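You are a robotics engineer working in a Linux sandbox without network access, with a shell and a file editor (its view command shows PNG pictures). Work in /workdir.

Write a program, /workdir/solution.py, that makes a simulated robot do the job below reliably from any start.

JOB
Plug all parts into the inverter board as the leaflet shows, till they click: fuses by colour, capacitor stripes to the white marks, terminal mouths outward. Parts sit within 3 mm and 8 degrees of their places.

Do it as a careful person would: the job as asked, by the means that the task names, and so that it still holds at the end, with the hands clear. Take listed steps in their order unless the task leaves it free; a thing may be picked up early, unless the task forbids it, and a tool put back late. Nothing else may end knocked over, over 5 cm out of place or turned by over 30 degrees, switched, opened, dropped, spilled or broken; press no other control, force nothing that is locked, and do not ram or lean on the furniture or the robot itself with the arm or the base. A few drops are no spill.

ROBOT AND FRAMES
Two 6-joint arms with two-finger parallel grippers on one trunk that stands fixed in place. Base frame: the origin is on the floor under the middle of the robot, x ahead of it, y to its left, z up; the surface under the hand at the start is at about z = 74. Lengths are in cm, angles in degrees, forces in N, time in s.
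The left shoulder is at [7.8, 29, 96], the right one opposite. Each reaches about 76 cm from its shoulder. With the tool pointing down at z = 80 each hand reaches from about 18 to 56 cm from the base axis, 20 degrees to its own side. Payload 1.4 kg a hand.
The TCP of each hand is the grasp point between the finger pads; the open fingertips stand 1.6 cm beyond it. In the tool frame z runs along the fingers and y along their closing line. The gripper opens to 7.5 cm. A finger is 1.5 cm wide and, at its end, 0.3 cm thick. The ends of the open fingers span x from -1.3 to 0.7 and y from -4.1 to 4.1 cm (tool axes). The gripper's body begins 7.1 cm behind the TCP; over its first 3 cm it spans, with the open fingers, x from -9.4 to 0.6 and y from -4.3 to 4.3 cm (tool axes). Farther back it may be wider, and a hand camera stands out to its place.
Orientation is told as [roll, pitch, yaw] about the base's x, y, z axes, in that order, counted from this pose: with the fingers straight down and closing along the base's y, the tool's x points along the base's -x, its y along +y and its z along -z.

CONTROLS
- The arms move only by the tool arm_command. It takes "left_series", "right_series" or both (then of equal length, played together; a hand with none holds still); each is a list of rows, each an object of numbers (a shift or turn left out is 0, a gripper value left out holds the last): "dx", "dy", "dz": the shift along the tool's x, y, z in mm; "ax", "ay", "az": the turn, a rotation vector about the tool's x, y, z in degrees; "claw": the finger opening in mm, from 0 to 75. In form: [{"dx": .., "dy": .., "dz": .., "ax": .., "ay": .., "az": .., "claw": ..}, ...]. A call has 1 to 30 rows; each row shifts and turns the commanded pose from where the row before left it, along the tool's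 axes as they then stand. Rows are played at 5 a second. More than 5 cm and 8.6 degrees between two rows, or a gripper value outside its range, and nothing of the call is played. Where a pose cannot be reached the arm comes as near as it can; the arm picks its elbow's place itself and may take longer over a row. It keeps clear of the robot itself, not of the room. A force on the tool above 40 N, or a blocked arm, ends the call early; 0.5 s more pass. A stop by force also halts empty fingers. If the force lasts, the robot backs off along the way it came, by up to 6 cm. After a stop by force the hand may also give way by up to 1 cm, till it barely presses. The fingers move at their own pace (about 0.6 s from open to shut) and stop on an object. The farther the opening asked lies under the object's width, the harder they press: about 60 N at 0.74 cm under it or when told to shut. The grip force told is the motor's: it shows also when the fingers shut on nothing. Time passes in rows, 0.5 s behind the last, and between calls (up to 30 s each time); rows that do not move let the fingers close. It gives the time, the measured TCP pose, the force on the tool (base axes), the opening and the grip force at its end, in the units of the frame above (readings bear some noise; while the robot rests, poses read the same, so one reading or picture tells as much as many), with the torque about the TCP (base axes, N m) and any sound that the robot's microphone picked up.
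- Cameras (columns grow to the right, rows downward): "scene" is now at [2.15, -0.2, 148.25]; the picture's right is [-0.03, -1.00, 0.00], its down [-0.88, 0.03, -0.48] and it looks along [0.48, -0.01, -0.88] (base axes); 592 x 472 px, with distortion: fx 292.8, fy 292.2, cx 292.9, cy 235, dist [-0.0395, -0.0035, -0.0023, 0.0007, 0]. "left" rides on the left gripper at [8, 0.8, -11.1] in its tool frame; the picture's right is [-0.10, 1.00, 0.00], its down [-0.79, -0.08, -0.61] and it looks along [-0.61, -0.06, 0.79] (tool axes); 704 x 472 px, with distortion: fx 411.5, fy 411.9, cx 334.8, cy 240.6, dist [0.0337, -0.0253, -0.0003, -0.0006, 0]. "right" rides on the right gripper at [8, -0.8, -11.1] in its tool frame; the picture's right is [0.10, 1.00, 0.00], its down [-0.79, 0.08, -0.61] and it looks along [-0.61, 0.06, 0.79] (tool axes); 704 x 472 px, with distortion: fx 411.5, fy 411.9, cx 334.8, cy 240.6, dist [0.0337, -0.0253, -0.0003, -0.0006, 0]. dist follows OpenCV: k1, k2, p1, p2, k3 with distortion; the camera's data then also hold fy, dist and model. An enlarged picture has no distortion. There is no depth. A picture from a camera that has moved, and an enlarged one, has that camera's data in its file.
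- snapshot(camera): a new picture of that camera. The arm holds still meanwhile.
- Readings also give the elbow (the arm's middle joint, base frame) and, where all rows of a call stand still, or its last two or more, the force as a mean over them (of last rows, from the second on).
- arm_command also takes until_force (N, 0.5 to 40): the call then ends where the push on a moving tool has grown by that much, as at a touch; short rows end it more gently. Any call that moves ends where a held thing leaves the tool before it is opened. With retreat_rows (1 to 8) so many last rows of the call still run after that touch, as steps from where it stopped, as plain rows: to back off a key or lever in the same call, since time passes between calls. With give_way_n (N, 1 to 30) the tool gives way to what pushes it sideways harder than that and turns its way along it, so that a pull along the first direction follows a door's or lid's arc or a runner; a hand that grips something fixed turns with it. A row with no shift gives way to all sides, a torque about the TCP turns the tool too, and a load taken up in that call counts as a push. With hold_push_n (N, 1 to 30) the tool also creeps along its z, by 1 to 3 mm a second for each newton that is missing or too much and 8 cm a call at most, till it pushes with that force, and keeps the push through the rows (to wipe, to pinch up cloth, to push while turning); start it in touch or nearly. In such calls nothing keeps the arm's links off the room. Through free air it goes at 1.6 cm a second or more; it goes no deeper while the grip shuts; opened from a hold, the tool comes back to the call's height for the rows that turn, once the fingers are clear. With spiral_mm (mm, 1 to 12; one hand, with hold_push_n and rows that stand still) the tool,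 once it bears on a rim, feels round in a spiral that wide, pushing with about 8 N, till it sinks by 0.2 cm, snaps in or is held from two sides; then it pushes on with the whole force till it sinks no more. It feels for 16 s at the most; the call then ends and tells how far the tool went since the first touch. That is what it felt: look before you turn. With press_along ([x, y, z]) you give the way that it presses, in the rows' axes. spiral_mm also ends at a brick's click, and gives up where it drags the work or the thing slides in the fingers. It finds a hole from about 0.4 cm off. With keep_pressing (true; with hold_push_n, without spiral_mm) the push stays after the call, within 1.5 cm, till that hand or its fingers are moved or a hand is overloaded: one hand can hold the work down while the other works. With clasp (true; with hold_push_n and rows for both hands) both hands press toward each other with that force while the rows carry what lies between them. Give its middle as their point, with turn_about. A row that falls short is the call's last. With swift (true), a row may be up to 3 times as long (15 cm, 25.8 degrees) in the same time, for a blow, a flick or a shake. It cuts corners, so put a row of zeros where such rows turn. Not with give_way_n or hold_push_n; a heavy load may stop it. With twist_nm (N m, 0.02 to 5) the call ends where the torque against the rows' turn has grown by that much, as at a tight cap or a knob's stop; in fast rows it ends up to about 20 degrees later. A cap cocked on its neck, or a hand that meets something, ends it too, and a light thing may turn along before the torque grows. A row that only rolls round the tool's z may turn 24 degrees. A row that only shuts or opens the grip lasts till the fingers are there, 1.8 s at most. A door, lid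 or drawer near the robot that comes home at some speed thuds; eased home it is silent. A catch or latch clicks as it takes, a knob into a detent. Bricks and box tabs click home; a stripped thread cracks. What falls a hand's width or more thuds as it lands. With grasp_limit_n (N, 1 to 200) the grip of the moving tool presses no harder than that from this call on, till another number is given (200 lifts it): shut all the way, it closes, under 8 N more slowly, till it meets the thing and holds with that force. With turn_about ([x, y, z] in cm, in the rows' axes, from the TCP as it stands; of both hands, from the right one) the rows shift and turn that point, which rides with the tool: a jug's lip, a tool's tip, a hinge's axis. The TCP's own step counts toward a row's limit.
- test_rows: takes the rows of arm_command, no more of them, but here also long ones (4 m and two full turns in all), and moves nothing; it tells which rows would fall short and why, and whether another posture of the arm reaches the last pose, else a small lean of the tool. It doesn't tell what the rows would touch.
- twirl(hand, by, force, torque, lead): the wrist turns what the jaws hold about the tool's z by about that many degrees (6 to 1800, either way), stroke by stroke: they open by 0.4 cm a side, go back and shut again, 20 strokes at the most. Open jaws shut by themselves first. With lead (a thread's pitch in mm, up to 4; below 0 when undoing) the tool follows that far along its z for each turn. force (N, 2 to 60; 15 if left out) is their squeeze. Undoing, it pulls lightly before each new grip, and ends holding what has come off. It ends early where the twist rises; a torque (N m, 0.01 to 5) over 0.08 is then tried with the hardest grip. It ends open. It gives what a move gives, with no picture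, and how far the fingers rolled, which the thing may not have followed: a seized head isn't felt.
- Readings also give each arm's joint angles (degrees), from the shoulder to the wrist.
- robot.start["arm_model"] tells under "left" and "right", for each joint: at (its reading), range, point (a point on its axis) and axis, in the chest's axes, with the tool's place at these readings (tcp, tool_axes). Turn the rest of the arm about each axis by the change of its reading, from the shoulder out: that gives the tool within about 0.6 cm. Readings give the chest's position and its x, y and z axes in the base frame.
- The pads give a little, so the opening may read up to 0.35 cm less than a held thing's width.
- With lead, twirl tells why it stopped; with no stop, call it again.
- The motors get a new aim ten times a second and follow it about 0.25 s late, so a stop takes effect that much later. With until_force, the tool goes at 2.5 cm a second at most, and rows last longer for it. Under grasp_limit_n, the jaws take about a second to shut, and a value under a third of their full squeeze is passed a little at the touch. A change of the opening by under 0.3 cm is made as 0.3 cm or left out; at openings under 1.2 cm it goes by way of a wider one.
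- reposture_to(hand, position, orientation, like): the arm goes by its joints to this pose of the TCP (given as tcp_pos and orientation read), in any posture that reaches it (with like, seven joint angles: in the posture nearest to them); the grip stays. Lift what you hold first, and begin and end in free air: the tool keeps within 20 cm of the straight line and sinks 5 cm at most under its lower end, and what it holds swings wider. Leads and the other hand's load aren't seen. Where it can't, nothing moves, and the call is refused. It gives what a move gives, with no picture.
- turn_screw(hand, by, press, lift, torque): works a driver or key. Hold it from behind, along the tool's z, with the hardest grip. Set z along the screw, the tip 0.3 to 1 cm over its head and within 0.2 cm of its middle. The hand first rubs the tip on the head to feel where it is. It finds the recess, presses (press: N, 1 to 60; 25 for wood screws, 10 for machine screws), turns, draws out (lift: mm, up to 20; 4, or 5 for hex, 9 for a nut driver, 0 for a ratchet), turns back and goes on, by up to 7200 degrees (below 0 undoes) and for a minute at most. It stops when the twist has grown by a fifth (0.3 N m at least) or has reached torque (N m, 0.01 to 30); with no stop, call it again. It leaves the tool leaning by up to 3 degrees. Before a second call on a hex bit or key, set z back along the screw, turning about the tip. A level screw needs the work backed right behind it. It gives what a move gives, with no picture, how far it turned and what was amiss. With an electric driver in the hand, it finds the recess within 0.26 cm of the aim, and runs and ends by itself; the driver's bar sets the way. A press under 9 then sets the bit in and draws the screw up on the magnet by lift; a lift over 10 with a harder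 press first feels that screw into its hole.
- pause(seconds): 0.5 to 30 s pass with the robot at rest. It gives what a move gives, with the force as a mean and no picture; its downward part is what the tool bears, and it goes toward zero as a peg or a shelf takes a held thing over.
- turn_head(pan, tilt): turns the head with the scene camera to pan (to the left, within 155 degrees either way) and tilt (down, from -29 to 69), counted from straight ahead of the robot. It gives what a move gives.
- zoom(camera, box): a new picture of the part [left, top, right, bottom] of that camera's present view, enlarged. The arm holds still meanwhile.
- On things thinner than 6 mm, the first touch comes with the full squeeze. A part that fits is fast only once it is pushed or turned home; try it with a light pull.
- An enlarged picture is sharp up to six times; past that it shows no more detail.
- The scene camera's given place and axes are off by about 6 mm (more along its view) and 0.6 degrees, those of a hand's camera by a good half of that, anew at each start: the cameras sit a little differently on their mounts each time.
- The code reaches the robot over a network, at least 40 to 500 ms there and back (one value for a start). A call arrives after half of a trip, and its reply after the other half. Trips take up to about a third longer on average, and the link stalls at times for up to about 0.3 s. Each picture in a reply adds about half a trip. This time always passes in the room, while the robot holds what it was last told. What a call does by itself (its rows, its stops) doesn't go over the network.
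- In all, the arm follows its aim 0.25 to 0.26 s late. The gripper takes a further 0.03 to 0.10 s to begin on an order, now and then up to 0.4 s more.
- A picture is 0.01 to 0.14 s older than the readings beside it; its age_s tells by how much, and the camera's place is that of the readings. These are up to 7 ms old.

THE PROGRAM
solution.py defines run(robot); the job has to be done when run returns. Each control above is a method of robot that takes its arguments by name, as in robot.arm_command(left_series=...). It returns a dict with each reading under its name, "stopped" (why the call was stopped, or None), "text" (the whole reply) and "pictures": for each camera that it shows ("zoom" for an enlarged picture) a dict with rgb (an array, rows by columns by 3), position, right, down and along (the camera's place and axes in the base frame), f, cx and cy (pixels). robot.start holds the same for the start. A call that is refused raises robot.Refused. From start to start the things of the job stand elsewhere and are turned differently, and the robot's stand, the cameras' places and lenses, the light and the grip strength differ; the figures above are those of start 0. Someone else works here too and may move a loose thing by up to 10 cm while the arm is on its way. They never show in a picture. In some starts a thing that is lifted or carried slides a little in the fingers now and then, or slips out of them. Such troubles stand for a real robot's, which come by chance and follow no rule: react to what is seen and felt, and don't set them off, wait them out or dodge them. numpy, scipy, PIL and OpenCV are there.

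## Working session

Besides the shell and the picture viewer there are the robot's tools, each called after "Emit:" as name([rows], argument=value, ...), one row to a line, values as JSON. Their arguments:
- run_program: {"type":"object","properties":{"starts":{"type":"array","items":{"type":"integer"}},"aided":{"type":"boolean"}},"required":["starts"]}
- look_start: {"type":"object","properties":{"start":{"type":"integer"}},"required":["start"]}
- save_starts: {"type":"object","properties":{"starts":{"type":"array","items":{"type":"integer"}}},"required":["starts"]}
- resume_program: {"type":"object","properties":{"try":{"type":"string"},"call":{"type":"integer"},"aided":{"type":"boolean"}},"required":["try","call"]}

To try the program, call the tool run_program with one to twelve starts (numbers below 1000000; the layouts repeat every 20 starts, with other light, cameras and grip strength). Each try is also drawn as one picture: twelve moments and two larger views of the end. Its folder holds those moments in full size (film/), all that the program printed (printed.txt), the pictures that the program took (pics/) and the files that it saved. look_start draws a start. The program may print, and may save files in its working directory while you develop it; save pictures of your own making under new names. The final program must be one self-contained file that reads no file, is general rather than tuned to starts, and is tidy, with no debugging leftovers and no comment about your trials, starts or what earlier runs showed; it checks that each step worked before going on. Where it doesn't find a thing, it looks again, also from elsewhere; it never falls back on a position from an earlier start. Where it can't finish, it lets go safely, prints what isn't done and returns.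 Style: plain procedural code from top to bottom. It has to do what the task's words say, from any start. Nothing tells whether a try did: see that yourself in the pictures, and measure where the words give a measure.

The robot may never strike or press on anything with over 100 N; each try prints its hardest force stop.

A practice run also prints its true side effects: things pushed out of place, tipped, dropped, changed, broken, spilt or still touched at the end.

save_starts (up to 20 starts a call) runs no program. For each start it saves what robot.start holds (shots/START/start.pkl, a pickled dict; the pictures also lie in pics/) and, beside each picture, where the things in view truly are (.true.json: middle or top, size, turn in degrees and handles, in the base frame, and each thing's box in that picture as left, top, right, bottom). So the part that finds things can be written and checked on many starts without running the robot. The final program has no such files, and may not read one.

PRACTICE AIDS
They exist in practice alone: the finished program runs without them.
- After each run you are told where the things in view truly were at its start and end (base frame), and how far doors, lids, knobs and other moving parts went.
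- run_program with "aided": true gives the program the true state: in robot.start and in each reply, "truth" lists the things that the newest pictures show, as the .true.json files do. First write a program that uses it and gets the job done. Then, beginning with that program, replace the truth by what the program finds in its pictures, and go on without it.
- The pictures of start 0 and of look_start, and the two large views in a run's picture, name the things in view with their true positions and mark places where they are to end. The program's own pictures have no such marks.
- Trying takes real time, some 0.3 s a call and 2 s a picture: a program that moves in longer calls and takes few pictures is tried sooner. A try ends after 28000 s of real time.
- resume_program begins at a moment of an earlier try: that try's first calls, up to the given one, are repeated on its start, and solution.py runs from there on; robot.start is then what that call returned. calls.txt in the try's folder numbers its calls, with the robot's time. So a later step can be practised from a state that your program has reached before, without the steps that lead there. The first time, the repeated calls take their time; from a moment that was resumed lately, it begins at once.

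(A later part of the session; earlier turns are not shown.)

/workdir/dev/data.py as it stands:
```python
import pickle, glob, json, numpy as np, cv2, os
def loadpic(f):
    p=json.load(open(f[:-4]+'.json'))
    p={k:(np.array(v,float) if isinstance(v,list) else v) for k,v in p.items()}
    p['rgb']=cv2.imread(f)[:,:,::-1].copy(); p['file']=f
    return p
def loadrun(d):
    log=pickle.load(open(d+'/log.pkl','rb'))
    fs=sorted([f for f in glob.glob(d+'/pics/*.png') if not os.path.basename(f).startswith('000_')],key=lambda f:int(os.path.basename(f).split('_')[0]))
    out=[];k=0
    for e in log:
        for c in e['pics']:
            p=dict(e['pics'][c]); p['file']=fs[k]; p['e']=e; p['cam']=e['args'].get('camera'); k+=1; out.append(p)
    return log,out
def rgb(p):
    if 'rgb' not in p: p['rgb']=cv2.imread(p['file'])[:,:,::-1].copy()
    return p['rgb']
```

```bash
cd /workdir; cat src/s5_room.py src/s6_setup.py src/s7_find.py
```

```text
# ---------------------------------------------------------------- keeping clear of things
# An obstacle is a box: (pose of its middle, half sizes, name). A hand is a set of balls: rows of place and radius.

def block(T, *spans, name=''):
    corners = box(*spans)
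    return T @ pose(corners.mean(0)), np.ptp(corners, axis=0) / 2, name


STAND = block(np.eye(4), (-20, 15.6), 84, (85, 89.5), name='stand')


def part_blocks(part_kind, T, name=''):
    size = part_kind.size
    ends = part_kind.model.corners[part_kind.model.corners[:, 2] < -0.1]
    return [block(T, size[0], size[1], (0, size[2]), name=name),
            block(T, *zip(ends.min(0)[:2], ends.max(0)[:2]), (-part_kind.pin, 0), name=name)]


def finger_balls():
    """One finger, measured from the edge of the gap."""
    balls = []
    table = np.array([(z, *x, *y) for z, x, y in FINGER[::-1]])
    for z in (1.5, 1.0, 0.4, -0.3, -1.33, -2.4, -3.6, -5.2, -7.1):
        back, front, inner, outer = (np.interp(z, table[:, 0], column) for column in table[:, 1:].T)
        for x in np.linspace(back, front, 3 if z > 0 else 4 if z > -3 else 5):
            balls += [(x, y, z, 0.035 * (1.5 - z)) for y in (inner, outer)]
    return np.array(balls)


FINGER_BALLS = finger_balls()
BODY_BALLS = np.array([(x, y, -8.7, 1.9) for x in (-8, -5.4, -2.8, -0.3) for y in (-4, -1.4, 1.4, 4)]
                      + [(-4.4, 0, -12.5, 3.8), (-4.4, 0, -16.6, 4.4), (1.5, 0, -12.6, 1.6), (4.5, 0, -12.6, 1.6),
                         (8.5, 0, -11.8, 3.1)])
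HAND_BALLS = np.vstack([FINGER_BALLS, FINGER_BALLS * [1, -1, 1, 1], BODY_BALLS])
JAW = np.repeat([0.5, -0.5, 0], [len(FINGER_BALLS), len(FINGER_BALLS), len(BODY_BALLS)])[:, None] * [0, 1, 0, 0]


def hand_balls(opening):
    return HAND_BALLS + np.multiply.outer(opening, JAW)


def placed(T, balls):
    """Balls carried to a pose, or to each of a stack of poses."""
    points = balls[..., :3] @ np.swapaxes(T[..., :3, :3], -1, -2) + T[..., None, :3, 3]
    return np.concatenate([points, np.broadcast_to(balls[..., 3:], (*points.shape[:-1], 1))], -1)


def arm_balls(hand, q):
    """The links above the hand."""
    _, places, axes = chain(hand, true_joints(hand, q))
    centres = [places[2] + (places[3] - places[2]) * share for share in (0, 0.25, 0.5, 0.75, 1)]
    return placed(stand(hand), np.c_[centres + [places[4] + 4 * axes[4], places[4] - 4 * axes[4]],
                                     [6, 4.5, 4.5, 4.5, 4.6, 3.7, 3.7]])


def part_balls(part_kind):
    """Points all over a part, in its own frame."""
    (w, t, h), pin = part_kind.size, part_kind.pin
    points = itertools.product(np.linspace(-w / 2, w / 2, 3), (-t / 2, 0, t / 2), (0, h / 2, h))
    tips = part_kind.model.corners[part_kind.model.corners[:, 2] < 0.01 - pin]
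    points = np.vstack([list(points), box(*zip(tips.min(0)[:2], tips.max(0)[:2]), (-pin,))])
    return np.c_[points, np.zeros(len(points))]


def clearance(balls, blocks):
    """The least distance between a set of balls (or each of a stack of sets) and the boxes; below 0 they overlap."""
    balls = balls.astype(np.float32)
    frames, halves = (np.array([b[k] for b in blocks], np.float32) for k in (0, 1))
    x, y, z = (abs(balls[..., :3] @ frames[:, :3, k].T - (frames[:, :3, k] * frames[:, :3, 3]).sum(1)) - halves[:, k]
               for k in range(3))
    outside = np.sqrt(np.maximum(x, 0) ** 2 + np.maximum(y, 0) ** 2 + np.maximum(z, 0) ** 2)
    return (outside + np.minimum(np.maximum(np.maximum(x, y), z), 0) - balls[..., 3:]).min((-1, -2))


def near(blocks, point, distance):
    return [b for b in blocks if clearance(np.r_[point, 0][None], [b]) < distance]


def apart(a, b):
    """The least distance between two sets of balls, or between the sets of two stacks."""
    a, b = a[..., :, None, :], b[..., None, :, :]
    return (norm(a[..., :3] - b[..., :3]) - a[..., 3] - b[..., 3]).min((-1, -2))


def obstacles(skip=None):
    blocks = list(S.fixtures)
    for part in S.parts:
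        if part is not skip and part.pose is not None and part.hand is None:
            blocks += part_blocks(part.kind, part.pose, part.name)
    return blocks


def held_by(hand):
    return next((part for part in S.parts if part.hand == hand), None)


def carried_balls(hand, opening):
    """The hand and what it holds, in the tool frame."""
    part = held_by(hand)
    return np.vstack([hand_balls(opening)] + ([placed(part.hold, part_balls(part.kind))] if part else []))


def path_room(hand, path, balls, blocks, other):
    """How much room is to spare along a path of joint angles. Less is asked for close to its two ends."""
    samples = [path[0]]
    for a, b in zip(path, path[1:]):
        count = int((abs(b - a) * [1, 1, 0.8, 0.5, 0.4, 0.3]).max() / 2.5) + 1
        samples += [a + (b - a) * (k + 1) / count for k in range(count)]
    ends, least = [tool_at(hand, path[0]), tool_at(hand, path[-1])], 99.
    for q in samples[1:-1]:
        T = tool_at(hand, q)
        away = min(norm(T[:3, 3] - end[:3, 3]) + 0.1 * norm(offset(end, T)[3:]) for end in ends)
        all_balls = np.vstack([placed(T, balls), arm_balls(hand, q)])
        room = min(clearance(all_balls, blocks), apart(all_balls[::2], other) - 0.5)
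        least = min(least, room - min(0.3 + 0.3 * away, 2.2))
        if least < -1:
            break
    return least


def route(hand, goal, opening):
    """A path of joint angles to the goal that keeps clear of everything: straight, or by one or two waypoints."""
    start, rest = joints(hand), OTHER[hand]
    balls, blocks = carried_balls(hand, opening), obstacles()
    other = np.vstack([placed(tool(rest), carried_balls(rest, gap(rest))), arm_balls(rest, joints(rest))])
    rng = np.random.default_rng(0)

    def raised(q, height):
        return rough_joints(hand, pose([0, 0, height]) @ tool_at(hand, q))

    paths = [[]]
    for height in (2, 4, 7, 11):
        paths += [[raised((start + goal) / 2, height)], [raised(start, height)], [raised(goal, height)],
                  [raised(start, height), raised(goal, height)]]
    for spread in np.linspace(0.2, 1.5, 150):
        shift = rng.normal(size=6) * [15, 15, 20, 30, 25, 40] * spread + np.array([0, -12, 5, 0, 0, 0]) * spread
        paths.append([start + (goal - start) * share + shift for share in ((0.5,), (0.1, 0.9))[rng.integers(2)]])
    best = (-99, None)
    for vias in paths:
        if all(slack(q) > 1.5 for q in vias):
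            room = path_room(hand, [start] + vias + [goal], balls, blocks, other)
            best = max(best, (room, vias), key=lambda b: b[0])
            if room > 0:
                break
    if best[0] < -0.9:
        raise Trouble('no clear way for the %s arm' % hand)
    return best[1] + [goal]


def travel(hand, goal, claw=None, rest=2):
    """Takes the arm through free air to a true pose or to given joint angles."""
    if S.adrift[hand]:
        anchor(hand)
    goal = solve(hand, goal) if np.ndim(goal) == 2 else np.array(goal, float)
    path = route(hand, goal, max(gap(hand), claw or 0))
    last = goal - ([joints(hand)] + path)[-2]
    way = np.clip(last / 1.5, -1, 1)
    path[-1] = goal + way * np.where(way > 0, *S.lag[hand])
    slow = path[-1] - last * min(0.5, 2.5 / max(abs(last).max(), 0.1))
    play(hand, path[:-1] + [slow, path[-1]], claw, rest)


PARKED = np.array([-61., 5, 95, 80, 90, 0])


def park(hand, claw=None):
    if abs(joints(hand) - PARKED).max() > 5:
        travel(hand, PARKED, claw, rest=0)


# ---------------------------------------------------------------- getting to know the bench

def begin(robot):
    S.robot, S.now = robot, robot.start
    S.correction = {hand: CORRECTION_MEAN.copy() for hand in HANDS}
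    S.mount = {hand: inv(read_tool(hand)) @ given_pose(robot.start['pictures'][hand]) for hand in HANDS}
    S.aim = {hand: joints(hand) for hand in HANDS}
    S.way = {hand: np.zeros(6) for hand in HANDS}
    S.lag = {hand: np.array([[0.4, 1.05, 0.8, 0.6, 0.7, 0.55], [0.4, 1.3, 1.1, 0.65, 0.7, 0.55]]) for hand in HANDS}
    S.adrift = {hand: True for hand in HANDS}
    S.sightings = {hand: [] for hand in HANDS}
    S.finger_sightings = {hand: [] for hand in HANDS}
    S.lens = {hand: dict(robot.start['pictures'][hand]) for hand in HANDS}
    S.scene_fix, S.parts = np.eye(4), []
    S.fixtures = [block(np.eye(4), (0, 200), 400, (0, TABLE_Z + 7), name='bench')]


def find_board():
    """Finds the board in the scene picture, lays the world frame on it and corrects the scene camera."""
    whole = snapshot('scene')
    r, g, b = np.moveaxis(whole['rgb'].astype(np.float32), -1, 0)
    green = cv2.morphologyEx(((g > 1.35 * r) & (g > 1.1 * b)).astype(np.uint8), cv2.MORPH_CLOSE, np.ones((5, 5)))
    _, _, stats, middles = cv2.connectedComponentsWithStats(green)
    for k in np.argsort(-stats[1:, 4])[:3] + 1:
        middle = ground(whole, middles[k], BOARD_Z)
        pic = zoom('scene', middle, 3.6)
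        guesses = [pose(middle, rot([0, 0, yaw])) for yaw in range(-180, 180, 3)]
        T, _, quality = search(BOARD, pic, guesses, 40, [2, 2, 2, 1, 1, 4], keep=3)
        if quality > 0.45:
            S.board = pose([T[0, 3], T[1, 3], BOARD_Z], rot([0, 0, np.degrees(np.arctan2(T[1, 0], T[0, 0]))]))
            S.scene_fix = S.board @ inv(T) @ S.scene_fix
            snapshot('scene')
            return
    raise Trouble('the board is not in sight')


def sight_board(pic, wide=False):
    """Fits the board in a hand's picture and lets the arm's calibration learn from it. Returns its pose or None."""
    hand = pic['camera']
    if wide:
        guesses = [pic['pose'] @ turn(z=a) @ inv(pic['pose']) @ S.board for a in (-6, -3, 0, 3, 6)]
        T, information, quality = search(BOARD, pic, guesses, 80, [2, 2, 2, 4, 4, 4])
    else:
        T, information, quality = fit(BOARD, [pic], S.board, [0.5] * 3 + [1] * 3, reaches=(7, 5, 4, 3, 2, 1.5, 1.2, 1.2))
    if quality < 0.42:
        return None
    S.sightings[hand].append((settled_joints(hand), inv(pic['pose']) @ T, weigh(information, 0.05, 0.08)))
    return T


def sight_fingers(pic):
    hand, T = pic['camera'], tool(pic['camera'])
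    model, pic = finger_model(gap(hand)), dict(pic, hiders=[])
    T, information, quality = search(model, pic, [T], 28, [0.4] * 3 + [0.3] * 3)
    if quality > 0.3:
        S.finger_sightings[hand].append((None, inv(pic['pose']) @ T, weigh(information, 0.04, 0.25)))


def board_views(hand):
    """Postures, as unlike each other as may be, from which the hand's camera sees the board."""
    rng, views = np.random.default_rng(1), []
    blocks, balls = obstacles(), hand_balls(7.5)
    for _ in range(4000):
        R = rot([*rng.uniform(-38, 38, 2), 0]) @ rot([0, 0, rng.uniform(-180, 180)]) @ DOWN
        aim = carry(mount(hand), np.array([0, -0.2, 1]) * rng.uniform(19, 27))
        T = pose(carry(S.board, [rng.uniform(-6, 6), rng.uniform(-4, 2), 0]) - R @ aim, R)
        q = rough_joints(hand, T)
        if slack(q) > 6 and T[2, 3] > 84 and clearance(placed(T, balls), blocks) > 3.5:
            views.append(q)
    views = np.array(views)
    scale = np.array([2, 1.5, 1, 1, 1.3, 0.5])
    chosen = [views[norm((views - [30, 30, 85, 60, 90, 0]) * scale).argmin()]]
    while len(chosen) < 7:
        chosen.append(views[norm((views[:, None] - chosen) * scale).min(1).argmax()])
    return chosen[:1] + sorted(chosen[1:], key=lambda q: q[5])


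def calibrate_arm(hand):
    for n, q in enumerate(board_views(hand)):
        travel(hand, q, claw=(7.5, 2, 4.5)[n % 3], rest=3)
        pic = snapshot(hand)
        if n < 3:
            sight_fingers(pic)
        sight_board(pic, wide=True)
        calibrate(hand)
    if len(S.sightings[hand]) < 4:
        raise Trouble('the %s camera does not find the board' % hand)


# ---------------------------------------------------------------- recognising parts

def colours_at(pic, points):
    points = points[in_frame(pic, points)]
    u, v = np.rint(pixel(pic, points[~hidden(points, pic['pose'][:3, 3], pic['hiders'])])).astype(int).T
    return pic['rgb'][v, u]


def balance(pics):
    """Sets a camera's white balance on the wood before and behind the board."""
    strips = carry(S.board, box(np.arange(-12, 12, 0.5), (-14, -13, -12, -11, 15, 16, 17), (TABLE_Z - BOARD_Z,)))
    wood = np.median(np.vstack([colours_at(pic, strips) for pic in pics] + [WOOD]), axis=0)
    S.balance[pics[0]['camera']] = WOOD / np.float32(wood)


def likeness(pic):
    """How well each pixel matches each colour, from 0 to 1 (colours by rows by columns)."""
    if 'like' not in pic:
        rgb = cv2.GaussianBlur(pic['rgb'].astype(np.float32), (0, 0), 0.8) * S.balance[pic['camera']] / 255
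        hue, saturation, value = cv2.split(cv2.cvtColor(rgb, cv2.COLOR_RGB2HSV))
        channels = ((hue + 60) % 360 - 60, 6), (saturation, 0.09), (value, 0.15)
        pic['like'] = np.array([np.clip(1 - np.max([np.maximum(low - x, x - high) / soft for (x, soft), (low, high)
                                                    in zip(channels, ranges)], axis=0), 0, 1)
                                for ranges in SHADES.values()])
        pic['like'][1][(pic['rgb'][..., 0] > 248) & (rgb[..., 2] > 1.03 * rgb[..., 1]) & (saturation < 0.4)] = 1  # glare
        pic['bare'] = pic['like'][:2].max(0)
    return pic['like']


def colour_scores(kind, pic, T, shifts):
    """How well the part's colours lie on the picture's and end at its outline, for each shift in pixels."""
    skin = seen_skin(kind.model, pic, T)
    if len(skin) < 8:
        return np.zeros(len(shifts))
    skin = skin[::len(skin) // 160 + 1]
    like, colours = likeness(pic).reshape(len(COLOURS), -1), skin[:, 6].astype(int)
    i = shifted_pixels(pic, pixel(pic, carry(T, skin[:, :3])), shifts)
    sideways = skin[:, 3:6] @ T[2, :3] < 0.5
    inside = np.maximum(like[colours[:, None], i], 0.7 * sideways[:, None] * (1 - pic['bare'].ravel()[i]))
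    weight = skin[:, 7] * np.where(sideways, 0.5, 1)
    w, t, h = kind.size
    hull = cv2.convexHull(pixel(pic, carry(T, box(w + 0.4, t + 0.4, (-0.2, h + 0.2)))).astype(np.float32))[:, 0]
    rim = np.vstack([hull + (np.roll(hull, 1, 0) - hull) * share for share in np.arange(0.1, 1, 0.2)])
    i = shifted_pixels(pic, rim, shifts)
    spill = np.maximum(like[COLOURS.index(kind.colour), i], 0.8 - 0.8 * pic['bare'].ravel()[i]).mean(0)
    return weight @ inside / weight.sum() - 0.7 * spill


def floor_at(point):
    """The height of the bench, a holder or the board under a point."""
    return max([TABLE_Z] + [T[2, 3] + half[2] for T, half, name in S.fixtures if name in ('holder', 'board')
                            and (abs(carry(inv(T), point)[:2]) < half[:2]).all()])


def middle(kind, T):
    return carry(T, [0, 0, kind.size[2] / 2])


def resting_poses(kind, floor):
    """The poses in which a part can rest on a floor at the origin, each with a small bonus if it is a likely one."""
    ups = [(0, 0, 0), (180, 0, 0), (90, 0, 0), (0, -90, 0)] + [(-90, 0, 0), (0, 90, 0)] * (kind.ways == 1)
    ups = [turn(*up) for up in ups]
    if kind is KINDS['capacitor']:
        ups += [turn(y=-90) @ turn(z=roll) for roll in (45, 135, 225, 315)]
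    for up in ups:
        stuck = up[2, 2] > 0.9 and abs(floor - FOAM_Z) < 0.1
        T = up @ pose([0, 0, -kind.size[2] / 2])
        height = floor + (kind.size[2] / 2 if stuck else -carry(T, kind.model.corners)[:, 2].min())
        halved = abs(up[2, 2]) > 0.9 and kind.flat == 1
        for yaw in np.arange(-90, 90 if halved else 270, 15):
            yield pose([0, 0, height], S.board[:3, :3] @ rot([0, 0, yaw])) @ T, 0.04 * (stuck or up[2, kind.flat] > 0.9)


def rate(kind, pics, T, sigma, prior=None, reaches=(6, 4, 3, 2, 1.5, 1.2)):
    """Fits a part from pose T. Returns how well it then matches the pictures (about 1 at best) and its pose."""
    frame = inv(T) @ pose(middle(kind, T))
    T, _, quality = fit(kind.model, pics, T, sigma, prior, frame, reaches)
    return quality + 0.5 * np.mean([colour_scores(kind, pic, T, np.zeros((1, 2), int))[0] for pic in pics]), T


def unlikely(kind, pic, T):
    """A penalty for a pose in which a part would be sunk into what it rests on, hang above it or be mostly hidden."""
    body = placed(T, part_balls(kind)[:27])
    sunk = -clearance(body, S.fixtures)
    hanging = carry(T, kind.model.corners)[:, 2].min() - floor_at(middle(kind, T))
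    unseen = hidden((body[:, :3] + middle(kind, T)) / 2, pic['pose'][:3, 3], pic['hiders']).mean()
    return 0.5 * np.clip(sunk - 0.3, 0, 1) + 0.3 * np.clip(hanging - 0.5, 0, 1) + np.clip(unseen - 0.5, 0, 1)


def locate(kind, pic, point, radius):
    """Looks for a resting part of one kind round a point. Returns its best match and pose."""
    scale = pic['f'] / norm(pic['pose'][:3, 3] - point)
    step = max(2, round(0.25 * scale))
    shifts, found = shift_grid(radius * scale, step), []
    uv = pixel(pic, point)

    def slid(T, shift):
        return pose(ground(pic, uv + shift, middle(kind, T)[2]) - middle(kind, T)) @ T

    floors = {round(floor_at(ground(pic, uv, z) + shift), 1) for z in (75, 77) for shift in box(3, 3, (0,))}
    for T, bonus in itertools.chain(*[resting_poses(kind, floor) for floor in floors]):
        T = slid(T, 0)
        scores = colour_scores(kind, pic, T, shifts)
        if scores.max() > 0.15:
            scores += edge_scores(kind.model, pic, T, shifts, step / 2)
            T = slid(T, shifts[scores.argmax()])
            found.append((scores.max() + bonus - unlikely(kind, pic, T), bonus, T))
    best = (0, None)
    for _, bonus, T in sorted(found, key=lambda f: -f[0])[:5]:
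        score, T = rate(kind, [pic], T, [0.6, 0.6, 0.15, 6, 6, 12])
        best = max(best, (score + bonus - unlikely(kind, pic, T), T), key=lambda b: b[0])
    return best


# ---------------------------------------------------------------- surveying the bench
# The plan is a view from above, with x along its rows and y along its columns.

PLAN_STEP = 0.2
PLAN = box(np.arange(12, 88, PLAN_STEP), np.arange(-54, 66, PLAN_STEP), (75.,)).reshape(380, 600, 3)


def plan_of(pics, layer):
    """One layer of each picture, laid together on the plan; not a number where no picture reaches."""
    plan = np.full(PLAN.shape[:2], np.nan, np.float32)
    for pic in pics:
        likeness(pic)
        seen = in_frame(pic, PLAN, 6) & ((PLAN - pic['pose'][:3, 3]) @ pic['pose'][:3, 2] > 5)
        plan[seen] = cv2.remap(layer(pic), pixel(pic, PLAN).astype(np.float32), None, cv2.INTER_LINEAR)[seen]
    return plan


def shaped(mask, operation, size):
    brush = cv2.getStructuringElement(cv2.MORPH_ELLIPSE, (int(size / PLAN_STEP) | 1,) * 2)
    return cv2.morphologyEx(mask.astype(np.uint8), operation, brush) > 0


def patches(mask, least):
    """The plan's points of each patch of at least so many square cm, the largest first."""
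    _, labels, stats, _ = cv2.connectedComponentsWithStats(mask.astype(np.uint8))
    return [PLAN[labels == k] for k in np.argsort(-stats[:, 4]) if k and stats[k, 4] * PLAN_STEP ** 2 > least]


def covered(points):
    """The part of the plan that lies within the outline of these points."""
    cells = np.rint((points[:, :2] - PLAN[0, 0, :2])[:, ::-1] / PLAN_STEP).astype(np.int32)
    return cv2.fillConvexPoly(np.zeros(PLAN.shape[:2], np.uint8), cv2.convexHull(cells), 1) > 0


def shadow(solid, margin=0.):
    """The part of the plan that a box covers, seen from the scene camera."""
    T, half, _ = solid
    rays = carry(T, box(*(2 * (half + [margin, margin, 0])))) - S.lens['scene']['pose'][:3, 3]
    return covered(S.lens['scene']['pose'][:3, 3] + rays * (PLAN[0, 0, 2] - S.lens['scene']['pose'][2, 3]) / rays[:, 2:])


def rectangle(points, z):
    """The pose and the sides of the smallest rectangle round the points; its y is the longer side."""
    place, sides, angle = cv2.minAreaRect(points[:, :2].astype(np.float32))
    return pose([*place, z], rot([0, 0, angle + 90 * (sides[0] > sides[1])])), sorted(sides)


def map_fixtures(pics):
    """Makes obstacles of the bench, the robot's stand, the board, the holders, the leaflet and other large things."""
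    bare = plan_of(pics, lambda pic: pic['bare']) > 0.5
    foam = plan_of(pics, lambda pic: pic['like'][1]) > 0.5
    S.fixtures = [block(np.eye(4), (0, 200), 400, (0, TABLE_Z), name='bench'), STAND,
                  block(S.board, 30.4, 17.8, (-2.2, -0.9), name='base'),
                  block(S.board, 27, 16, (-2.2, 0), name='board')]
    S.fixtures += [block(S.board @ pose([x, 0, 0]), 1.5, 14, (-1, 0.3), name='clamp') for x in (-13.95, 13.95)]
    S.fixtures += [block(S.board @ pose([x, y, 0]), *SOCKETS[name.split()[-1]], (0, z), name='socket')
                   for name, (x, y, z) in itertools.chain(*STEPS) if z]
    for points in patches(shaped(foam, cv2.MORPH_CLOSE, 2), 150):
        T = fit(FOAM, pics, rectangle(points, FOAM_Z)[0], [1, 1, 0.02, 0.1, 0.1, 3], reaches=(6, 5, 4, 3, 2, 1.5))[0]
        S.fixtures.append(block(T, 12.4, 28, (-1.4, 0), name='holder'))
    lit = plan_of([S.lens['scene']], lambda pic: pic['bare'] * pic['rgb'][..., 0]) * S.balance['scene'][0] > 125
    S.bench = covered(np.vstack(patches(shaped(lit, cv2.MORPH_OPEN, 0.6), 120)))
    S.taken = shadow(S.fixtures[2], 0.15) | shadow(S.fixtures[3])
    large = shaped(shaped(S.bench & ~bare & ~S.taken, cv2.MORPH_CLOSE, 0.6), cv2.MORPH_OPEN, 5.2)
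    for points in patches(large, 38):
        outline = cv2.convexHull(points[:, :2].astype(np.float32))[:, 0]
        if outline[:, 0].min() > S.board[0, 3] + 10 and abs(outline[:, 1].mean() - S.board[1, 3]) < 25:
            add_leaflet(outline)
        else:
            T, sides = rectangle(points, TABLE_Z)
            S.fixtures += [block(T, *sides, (0, 2.4), name='thing')] * (sides[1] < 30)
        S.taken |= shaped(covered(points), cv2.MORPH_DILATE, 1)


def add_leaflet(outline):
    """The leaflet stands on that edge of its patch which faces the robot."""
    ends = np.roll(outline, 1, 0)
    k = ((norm(ends - outline)) * ((outline + ends)[:, 0] / 2 < outline[:, 0].min() + 8)).argmax()
    along = unit(ends[k] - outline[k]) * np.sign(ends[k, 1] - outline[k, 1])
    foot = pose([*outline[k], TABLE_Z], np.c_[[along[1], -along[0], 0], [*along, 0], [0, 0, 1]])
    x, y, _ = carry(inv(foot), np.c_[outline, outline[:, 0]]).T
    S.fixtures.append(block(foot @ pose([0.8, 0, 0]) @ turn(y=10), (0, 14), (y[x < 4].min(), y[x < 4].max()), (0, 29),
                            name='leaflet'))


def spots(pics):
    """Points of the plan where something small lies: neither wood nor foam, or a change on the board."""
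    thing = plan_of(pics, lambda pic: np.maximum(1 - pic['bare'], norm(edge_field(pic, 0.5)).reshape(pic['bare'].shape)))
    thing *= S.bench & ~S.taken & ~(shadow(STAND, 0.5) if pics[0]['camera'] == 'scene' else S.taken)
    strength = cv2.GaussianBlur(np.nan_to_num(thing), (0, 0), 0.8 / PLAN_STEP)
    peaks = (strength > 0.45) & (strength == cv2.dilate(strength, np.ones((11, 11))))
    return PLAN[peaks][np.argsort(-strength[peaks])]


def likely_kinds(pic, point):
    """The names of the kinds whose colours show round a point."""
    patch = point + box(*[np.linspace(-1.5, 1.5, 15)] * 2, (0,))
    u, v = np.rint(pixel(pic, patch[in_frame(pic, patch)])).astype(int).T
    shares = likeness(pic)[:, v, u].sum(1) / len(patch)
    return [name for name, kind in KINDS.items() if shares[COLOURS.index(kind.colour)] > 0.045]
```

```bash
cd /workdir; cat src/s8_plan.py dev/tail.py dev/e2.py dev/lib.py
```

```text
# ---------------------------------------------------------------- choosing grasps
# A grasp is the tool's pose in the part's frame, with the width between the fingers and a cost; lower is better.

PAD = np.array([(x, 0, z) for z in np.arange(1.375, -1.3, -0.25)
                for x in np.arange(0.45, np.interp(z, (-1.33, 1.5), (-2.6, -0.73)), -0.25)])
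PAD_POINT = pose([0.15, 0, -1.05])  # from the point that is gripped to the TCP
BACK = pose([0, 0, -3.6])           # from a grasp to where its approach begins
SPARE = 0.5                         # room on each side of a part for fingers that open or take it from the other hand


def stations(low, high):
    reach = max((high - low) / 2 - 0.5, 0.15)
    return (low + high) / 2 + np.linspace(-reach, reach, 2 * int(np.ceil(min(reach / 0.45, 3))) + 1)


def grasps_of(kind):
    """All grasps with the pads flat on two faces of a part. 'aside' is the grip's distance from the part's z axis."""
    if not hasattr(kind, 'grasps'):
        table = []
        spins = range(0, 90, 15) if kind is KINDS['capacitor'] else [0]
        for spin, axis, angle, flip in itertools.product(spins, (0, 1), range(0, 360, 10), (1, -1)):
            low, high = kind.faces[axis].min(0), kind.faces[axis].max(0)
            y = flip * np.eye(3)[axis]
            z = rot(y * angle) @ [0, 0, -1]
            G = np.array([pose(point, np.c_[np.cross(y, z), y, z]) @ PAD_POINT for point in
                          box(*[(0,) if k == axis else stations(low[k], high[k]) for k in range(3)])])
            pad = placed(G, np.c_[PAD, PAD[:, 1]])[..., :3]
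            on = ((pad > low) & (pad < high)).all(-1)
            area, centre = on.sum(1) / 16, (pad * on[..., None]).sum(1) / np.maximum(on.sum(1), 1)[:, None]
            cost = 3 * np.maximum(1 - area / 2.4, 0) ** 2 + 0.4 * norm(centre - [0, 0, kind.size[2] / 2]) ** 2
            table += [(turn(z=spin) @ G[k], high[axis] - low[axis], cost[k], norm(centre[k, :2]))
                      for k in np.flatnonzero(area > 0.7)]
        kind.grasps = SimpleNamespace(**dict(zip(('pose', 'width', 'cost', 'aside'), map(np.array, zip(*table)))))
    return kind.grasps


def loose_grasps(kind, T):
    """Grasps from any side, good enough to move a resting part to a better place."""
    table, corners, centre = [], carry(T, kind.model.corners), middle(kind, T)
    for yaw, lean, short in itertools.product(range(0, 360, 10), range(-48, 49, 8), (0, 0.7)):
        R = rot([0, 0, yaw]) @ rot([0, lean, 0]) @ DOWN
        across = (corners - centre) @ R[:, 1]
        askew = np.degrees(np.arccos(min(abs(R[:, 1] @ T[:3, :3]).max(), 1)))
        point = centre + R[:, 1] * (across.max() + across.min()) / 2 - short * R[:, 2] * [1.4, 1.4, 0]
        point[2] = max(corners[:, 2].max() - 1.3, corners[:, 2].min() + 0.55 + 0.006 * abs(lean))
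        on_pins = abs(R[:, 1] @ T[:3, 2]) > 0.7
        table.append((inv(T) @ pose(point, R) @ PAD_POINT, np.ptp(across), 3 + (askew / 15) ** 2 + on_pins + 2 * short))
    return SimpleNamespace(**dict(zip(('pose', 'width', 'cost'), map(np.array, zip(*table)))))


def strain(hand, poses):
    """The cost of the arm's posture at each pose: it moves finely only well within its reach."""
    q = rough_joints(hand, poses)
    cost = (np.maximum(14 - slack(q), 0) / 8) ** 2 + (np.maximum(44 - q[..., 2], 0) / 14) ** 2
    return np.where(slack(q) > 1, cost, np.inf)


def lean(poses):
    return np.degrees(np.arccos(np.clip(-poses[..., 2, 2], -1, 1)))


def squeeze(room, least, ample):
    """The cost of having only so much room."""
    return np.where(room > least, 4 * (np.maximum(ample - room, 0) / (ample - least)) ** 2, np.inf)


def best_of(hand, grasps, cost, room_cost, count):
    """The cheapest grasps, as (cost, hand, pose, width); the room round them is checked only as far as needed."""
    order, chosen = np.argsort(cost)[:np.isfinite(cost).sum()], []
    for first in range(0, len(order), 150):
        some = order[first:first + 150]
        if len(chosen) >= count and cost[some[0]] > chosen[count - 1][0]:
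            break
        chosen += [(c, hand, grasps.pose[k], grasps.width[k]) for k, c in zip(some, cost[some] + room_cost(some)) if c < 99]
        chosen.sort(key=lambda c: c[0])
    return chosen[:count]


def round_about(part, point):
    """The obstacles near a point. What is right under it is sunk a little, since the fingertips may touch that."""
    blocks = []
    for T, half, name in near(obstacles(part), point, 24):
        under = abs(T[2, 3] + half[2] - floor_at(point)) < 0.01
        blocks.append((pose([0, 0, -0.45 * under]) @ T, half, name))
    return blocks


def pick_opening(poses, widths, blocks):
    """The opening with which to go down on a part at each pose, and its cost."""
    costs = [squeeze(np.minimum(*[clearance(placed(P, hand_balls(widths + 2 * spare)), blocks)
                                  for P in (poses, poses @ BACK)]), 0.1, 0.55) + extra
             for spare, extra in ((0.75, 0), (0.35, 1.5))]
    return widths + np.where(costs[0] <= costs[1], 1.5, 0.7), np.minimum(*costs)


def picks(part, T, hand, grasps, count):
    """The best grasps with which a hand can take a part that rests at T."""
    poses, blocks = T @ grasps.pose, round_about(part, middle(part.kind, T))
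    cost = grasps.cost + np.where((lean(poses) < 50) & (grasps.width < 6), (lean(poses) / 25) ** 2, np.inf)
    cost += np.max([strain(hand, P) for P in (poses, poses @ BACK, pose([0, 0, 1.5]) @ poses)], axis=0)
    cost += np.array([0] + [4 * (norm(poses[:, :3, 3] - miss[:3, 3]) + norm(poses[:, :3, 0] - miss[:3, 0]) < 0.7)
                            for miss in part.misses], object).sum()
    return best_of(hand, grasps, cost, lambda k: pick_opening(poses[k], grasps.width[k], blocks)[1], count)


def seatings(part, target, hand, grasps, count):
    """The best grasps with which a hand can plug a part in."""
    poses, blocks = target @ grasps.pose, near(obstacles(part), target[:3, 3], 24)
    cost = grasps.cost + 3 * grasps.aside ** 2 + np.where(lean(poses) < 43, (lean(poses) / 20) ** 2, np.inf)
    cost += 1.5 * np.maximum(strain(hand, poses), strain(hand, pose([0, 0, 3]) @ poses))

    def room_cost(k):
        room = [clearance(placed(poses[k], hand_balls(grasps.width[k] + 2 * s)), blocks) for s in (0, SPARE)]
        return squeeze(np.minimum(*room), 0.2, 0.7)

    return best_of(hand, grasps, cost, room_cost, count)


def between_hands(A, a_width, B, b_width):
    """The room between two hands with grasps A and B (stacks) on one part, while either of them is open."""
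    room = []
    for P, p_width, Q, q_width in ((A, a_width, B, b_width), (B, b_width, A, a_width)):
        for p_spare, q_spare in ((0, 2 * SPARE), (2 * SPARE, 0)):
            balls = placed(np.linalg.inv(P) @ Q, hand_balls(q_width + q_spare)).astype(np.float32)
            balls[..., 1] = abs(balls[..., 1])
            for k, faces in enumerate(SHUT_HAND):
                inward = faces[:, 1] * (p_width + p_spare)[:, None, None] / 2 * (k < 3)
                room.append(((balls[..., :3] @ faces[:, :3].T + faces[:, 3] - inward).max(-1) - balls[..., 3]).min(-1))
        room.append(apart(placed(P, BODY_BALLS), placed(Q, BODY_BALLS)) - 1)
    return np.min(room, axis=0)


SHUT_HAND = [faces.astype(np.float32) for faces in hand_solids(0)[3:]]
MEETINGS = np.array([pose(place, R) for place in box((30, 36, 42), (-7, 0, 7), (85, 89, 94))
                     for R in Rotation.random(1200, random_state=0).as_matrix()])


def meeting(part, giver, A, B):
    """Where a hand with grasp A can give a part to the other with grasp B: (cost, the part's pose)."""
    taker, blocks = OTHER[giver], obstacles(part)
    cost = strain(giver, MEETINGS @ A) + (MEETINGS[:, 2, 3] - 85) / 6 + abs(MEETINGS[:, 0, 3] - 38) / 12
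    poses, cost = MEETINGS[cost < 9], cost[cost < 9]
    cost += np.max([strain(taker, poses @ B), strain(taker, poses @ B @ BACK), strain(giver, poses @ A @ BACK)], axis=0)
    for k in np.argsort(cost)[:min(60, np.isfinite(cost).sum())]:
        arms = [np.vstack([arm_balls(hand, rough_joints(hand, poses[k] @ G)), placed(poses[k] @ G, BODY_BALLS),
                           placed(poses[k] @ G @ BACK, BODY_BALLS)]) for hand, G in ((giver, A), (taker, B))]
        if clearance(np.vstack(arms), blocks) > 2.5 and min(apart(arms[0][:7], arms[1]), apart(arms[0], arms[1][:7])) > 3:
            return cost[k], poses[k]
    return np.inf, None


def handover(part, takes, seats, limit):
    """The best pair of a grasp that takes a part and one of the other hand that seats it: (cost, take, seat, where)."""
    best, fitting = (limit, None, None, None), []
    if not takes or not seats:
        return best
    (a_cost, _, A, a_width), (b_cost, _, B, b_width) = (map(np.array, zip(*grasps)) for grasps in (takes, seats))
    cost = a_cost[:, None] + b_cost + np.where(A[:, :3, 2] @ B[:, :3, 2].T < 0.45, 2, np.inf)
    order = np.argsort(cost, axis=None)[:min((cost < limit).sum(), 9000)]
    for first in range(0, len(order), 300):
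        i, j = np.unravel_index(order[first:first + 300], cost.shape)
        if len(fitting) > 20 and cost[i[0], j[0]] > fitting[0][0]:
            break
        total = cost[i, j] + squeeze(between_hands(A[i], a_width[i], B[j], b_width[j]), 0.15, 0.6)
        fitting = sorted(fitting + [f for f in zip(total, i, j) if f[0] < limit])
    tried = []
    for total, i, j in fitting:
        relative = A[i, :3, :3].T @ B[j, :3, :3]
        if total < best[0] and len(tried) < 6 and all(abs(relative - R).max() > 0.3 for R in tried):
            tried.append(relative)
            extra, where = meeting(part, takes[i][1], A[i], B[j])
            best = min(best, (total + extra, takes[i], seats[j], where), key=lambda b: b[0])
    return best


def plan_pick(part, T, seats, hands=HANDS):
    """The best way to take a part that rests at T, straight to its place or by the other hand: (cost, grasp)."""
    best, grasps = (40, None), grasps_of(part.kind)
    for hand in hands:
        if seats[hand]:
            cost, _, G, width = map(np.array, zip(*seats[hand]))
            direct = picks(part, T, hand, SimpleNamespace(pose=G, width=width, cost=cost), 1)
            best = min([best] + [(take[0], take) for take in direct], key=lambda b: b[0])
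    for hand in hands:
        if seats[OTHER[hand]] and best[0] > seats[OTHER[hand]][0][0] + 2:
            pair = handover(part, picks(part, T, hand, grasps, 120), seats[OTHER[hand]], best[0])
            best = pair[:2] if pair[1] else best
    return best


def all_seatings(part, target):
    return {hand: seatings(part, target, hand, grasps_of(part.kind), 160) for hand in HANDS}


def plan_fetch(part, target, hands=HANDS):
    """As plan_pick; but where that is poor, a grasp with which the part can be laid down somewhere better."""
    seats = all_seatings(part, target)
    best = plan_pick(part, part.pose, seats, hands)
    detour = 9 + 3 * part.laid + min([seats[hand][0][0] for hand in HANDS if seats[hand]], default=np.inf)
    for hand, grasps in itertools.product(hands, (grasps_of(part.kind), loose_grasps(part.kind, part.pose))):
        if best[0] > detour:
            best = min([best] + [(take[0] + detour, take) for take in picks(part, part.pose, hand, grasps, 1)],
                       key=lambda b: b[0])
    return best


def plan_laying(part, target, width):
    """Where a held part is best laid down so that it can be taken anew. Returns its pose there."""
    hand, G, kind, seats = part.hand, inv(part.hold), part.kind, all_seatings(part, target)
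    inner = shaped(S.bench, cv2.MORPH_ERODE, 9)[::12, ::12]
    poses = []
    for x, y, _ in PLAN[::12, ::12][inner & (PLAN[::12, ::12, 0] > 23) & (PLAN[::12, ::12, 0] < 58)]:
        floors = {floor_at(corner) for corner in box(5, 5, (0,)) + [x, y, 0]}
        if len(floors) == 1 and max(floors) < FOAM_Z + 0.2 and abs(y) < 26:
            poses.append(pose([x, y, max(floors) - TABLE_Z]))
    rests = [T for T, _ in resting_poses(kind, TABLE_Z) if T[2, 2] < 0.9 and lean(T @ G) < 50]
    poses = (np.array(poses)[:, None] @ np.array(rests[::2] or [np.eye(4)])).reshape(-1, 4, 4)
    wanted = OTHER[min(HANDS, key=lambda h: seats[h][0][0] if seats[h] else 99)]
    cost = np.maximum(strain(hand, poses @ G), strain(hand, poses @ G @ BACK)) + (lean(poses @ G) / 30) ** 2
    cost += abs(norm(poses[:, :2, 3] - [6, 30 * SIDE[wanted]]) - 34) / 5 + 2 * (poses[:, 2, kind.flat] < 0.9)
    things = [b for b in obstacles(part) if b[2] not in ('bench', 'holder')]
    found = []
    for k in np.argsort(cost)[:min(np.isfinite(cost).sum(), 1500)]:
        T = poses[k]
        if len(found) < 8 and all(norm(T[:3, 3] - F[:3, 3]) > 9 or abs(T - F)[:3, :3].max() > 0.8 for _, F in found) \
                and clearance(placed(T, part_balls(kind)), things) > 2.2 \
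                and clearance(placed(T @ G, hand_balls(width + 2 * SPARE)), round_about(part, middle(kind, T))) > 0.15:
            found.append((0.3 * cost[k] + plan_pick(part, T, seats)[0], T))
    if not found:
        raise Trouble('no place to lay the %s down' % part.name)
    return min(found, key=lambda f: f[0])[1]


# ======== dev only
import pickle, time, builtins, traceback
np.set_printoptions(precision=2,suppress=True,linewidth=200)
LOG=[]; _call=call
def say(*a):
    with open('out.txt','a') as f: builtins.print('[%d %.0fs]'%(len(LOG),S.now['clock']),*[('%.2f'%x if isinstance(x,(float,np.floating)) else x) for x in a],file=f)
def call(name,**k):
    r=_call(name,**k); LOG.append((name,k))
    if r.get('truth'): S.truth=r['truth']
    s=[l for l in r['text'].split('\n') if not l.startswith(('left_','right_','clock','chest','head pan')) and l.strip() and 'joints allow' not in l]
    if s and name not in('snapshot','zoom'): say('  text:',' | '.join(s)[:500])
    return r
_dress=dress
def dress(pic,camera,skip):
    p=_dress(pic,camera,skip)
    pickle.dump(({k:v for k,v in p.items() if k!='rgb'},{h:(tool(h),gap(h)) for h in HANDS},[(q.name,q.pose,q.hand,q.hold,q.seated) for q in S.parts],getattr(S,'board',None),getattr(S,'truth',None)),open('p%03d.pkl'%len(LOG),'wb'))
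    return p
def overlay(pic,items,k=1,gamma=0.8):
    im=cv2.resize((255*(pic['rgb'][:,:,::-1]/255.)**gamma).astype(np.uint8),None,fx=k,fy=k,interpolation=cv2.INTER_CUBIC)
    for model,T in items:
        E=seen_edges(model,pic,T)
        for u,v in (pixel(pic,carry(T,E[:,:3]))+.5)*k-.5: cv2.circle(im,(int(u*16),int(v*16)),12,(0,0,255),-1,cv2.LINE_AA,4)
    return im
def show(tag,pic,items): cv2.imwrite('o%03d_%s.jpg'%(len(LOG),tag.replace(' ','_')),overlay(pic,items))
TN={'smoothing capacitor':'capacitor','changeover relay':'relay','blade fuse':'yellow fuse','driver module':'driver','terminal plug':'terminal','heat sink':'heat sink','drive transformer':'transformer','ring choke':'choke'}
def truth_pose(q):
    k=KINDS[TN[q['name']]]; R=rot([0,0,q['yaw']])
    if q['tilt']>40: R=R@(rot([0,-q['tilt'],0]) if k.flat==0 else rot([q['tilt'],0,0]))
    return pose(q['centre'],R)@pose([0,0,-(k.size[2]-k.pin)/2])
def setup(robot):
    begin(robot); S.truth=robot.start.get('truth')
    for h in HANDS: park(h)
    call('turn_head',pan=0,tilt=58); find_board(); truth=S.truth=call('snapshot',camera='scene').get('truth')
    S.fixtures.append(block(S.board,60,(21,40),(-2,28),name='leaflet'))
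    for h in HANDS:
        calibrate_arm(h); park(h); say(h,len(S.sightings[h]),len(S.finger_sightings[h]),S.correction[h])
    S.fixtures[0]=block(np.eye(4),(0,200),400,(0,TABLE_Z+2.5),name='bench')
    for q in truth or []:
        if q['name'] in TN: S.parts.append(SimpleNamespace(name=TN[q['name']],kind=KINDS[TN[q['name']]],pose=truth_pose(q),hand=None,hold=None,seated=False))
def top_grasp(k,axis,flip,tip):
    x=np.array([0,flip,0.]) if axis==0 else np.array([flip,0,0.]); z=np.array([0,0,-1.])
    return pose([0,0,tip+1.5],np.c_[x,np.cross(z,x),z])@pose([.3,0,0])
def state(h): return 'F',np.array(S.now[h+'_ft_force']),'gap',gap(h),'gf',S.now[h+'_grasp_force']

def run(robot):
    setup(robot)
    for name,slot in itertools.chain(*STEPS):
      ps=[p for p in S.parts if p.name.split()[-1]==name.split()[-1] and p.pose[2,2]>.9 and not p.seated]
      if not ps: continue
      p=ps[0]; k=p.kind; target=S.board@pose(slot); tip=max(.45,k.size[2]-2.1)
      h='left' if p.pose[1,3]>S.board[1,3] else 'right'
      try:
        G=max([top_grasp(k,a,f,tip) for a in(0,1) for f in(1,-1)],key=lambda G:min(slack(solve(h,p.pose@G)),slack(solve(h,target@G)),slack(solve(h,pose([0,0,3.5])@target@G)),12)+5*abs(G[1,1]))
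        if slack(solve(h,target@G))<1: say(name,'unreachable'); continue
        w=abs(G[:3,1])@k.size
        travel(h,pose([0,0,k.size[2]-tip+1.5])@p.pose@G,claw=w+1.4,rest=3)
        pic=zoom(h,carry(p.pose,[0,0,k.size[2]/2]),2.4); T,_,q=search(k.model,pic,[p.pose],70,[1,1,.15,1,1,6]); say('==',h,name,'seen',q,offset(p.pose,T)); show('pick',pic,[(k.model,T)]); p.pose=T
        glide(h,T@G); say('at',offset(T@G,tool(h)))
        grip(h,0); p.hold=inv(tool(h))@T; p.hand=h; p.hold[1,3]=0
        glide(h,pose([0,0,3])@T@G,learn=False)
        travel(h,pose([0,0,k.pin+2.2])@target@inv(p.hold),rest=3)
        def look():
            pic=snapshot(h); B,_,qb=fit(BOARD,[pic],S.board,[0.5] * 3 + [1] * 3, reaches=(7, 5, 4, 3, 2, 1.5, 1.2, 1.2))
            z=zoom(h,carry(tool(h)@p.hold,[0,0,k.size[2]/2]),2.8); T,info,q=fit(k.model,[z],tool(h)@p.hold,[.3,.05,.2,1.5,5,1.5],frame=inv(p.hold),reaches=(9,7,5,4,3,2,1.5,1.5))
            say('look q',q,qb,'dhold',offset(p.hold,inv(tool(h))@T)[:3],'board',offset(target,B@pose(slot))[:3],'part',offset(B@pose(slot),T)); p.hold=inv(tool(h))@T
            show('hold',z,[(k.model,T),(BOARD,B)]); return B@pose(slot)
        t2=look()
        def where(): return offset(t2,tool(h)@p.hold)
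        A=t2@inv(p.hold)
        glide(h,pose([0,0,k.pin+.15])@A); say('above',where(),*state(h)[:2])
        for n in range(3):
            r=call('arm_command',**{h+'_series':[{'dx':0.}]*3},hold_push_n=25,spiral_mm=4,press_along=(inv(tool(h))@t2)[:3,2].__neg__().tolist()); say('spiral',where(),*state(h)[:2],r['stopped'])
            look()
            if 'snap' in r['text'].split('heard')[-1]: break
        grip(h,w+1.); p.hand=None; p.pose=target; call('arm_command',**{h+'_series':[{'dz':-15.}]*4}); say('up',where()); anchor(h)
        p.seated=True
      except Trouble as e:
        say('TROUBLE',e); grip(h,w+1); p.hand=None; glide(h,pose([0,0,5])@tool(h))
      travel(h,pose([0,0,3])@tool(h)); park(h)
import sys,glob,pickle,json,os
sys.path.insert(0,'/workdir/dev')
exec(''.join(open(f).read() for f in sorted(glob.glob('/workdir/src/s*.py'))))
from data import *
np.set_printoptions(precision=2,suppress=True,linewidth=200)
_t=open('/workdir/dev/tail.py').read(); exec(_t[_t.index('def overlay'):])
def named(truth):
    out=[];n=0
    for q in truth:
        if q['name'] in TN:
            name=TN[q['name']]
            if 'fuse' in name: name=('yellow','green','orange')[n]+' fuse'; n+=1
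            out.append((name,truth_pose(q)))
    return out
def shot_truth(s):
    d=json.load(open(glob.glob('/workdir/shots/%d/pics/*scene.true.json'%(s%20))[0])); return d if isinstance(d,list) else d['things']
def runpics(d):
    out=[]
    ps=sorted(glob.glob(d+'/p[0-9]*.pkl'),key=lambda f:int(os.path.basename(f)[1:-4]))
    fs=sorted([f for f in glob.glob(d+'/pics/*.png') if not os.path.basename(f).startswith('000_')],key=lambda f:int(os.path.basename(f).split('_')[0]))
    if len(fs)==len(ps)+1: del fs[3]
    byn={int(os.path.basename(f).split('_')[0]):f for f in fs}
    for f,g in zip(ps,fs):
        n=int(os.path.basename(f)[1:-4]); t=pickle.load(open(f,'rb')); p=t[0]; p['file']=g; p['n']=n; p['tools'],p['parts'],p['board']=t[1:4]; out.append(p)
    return out
```

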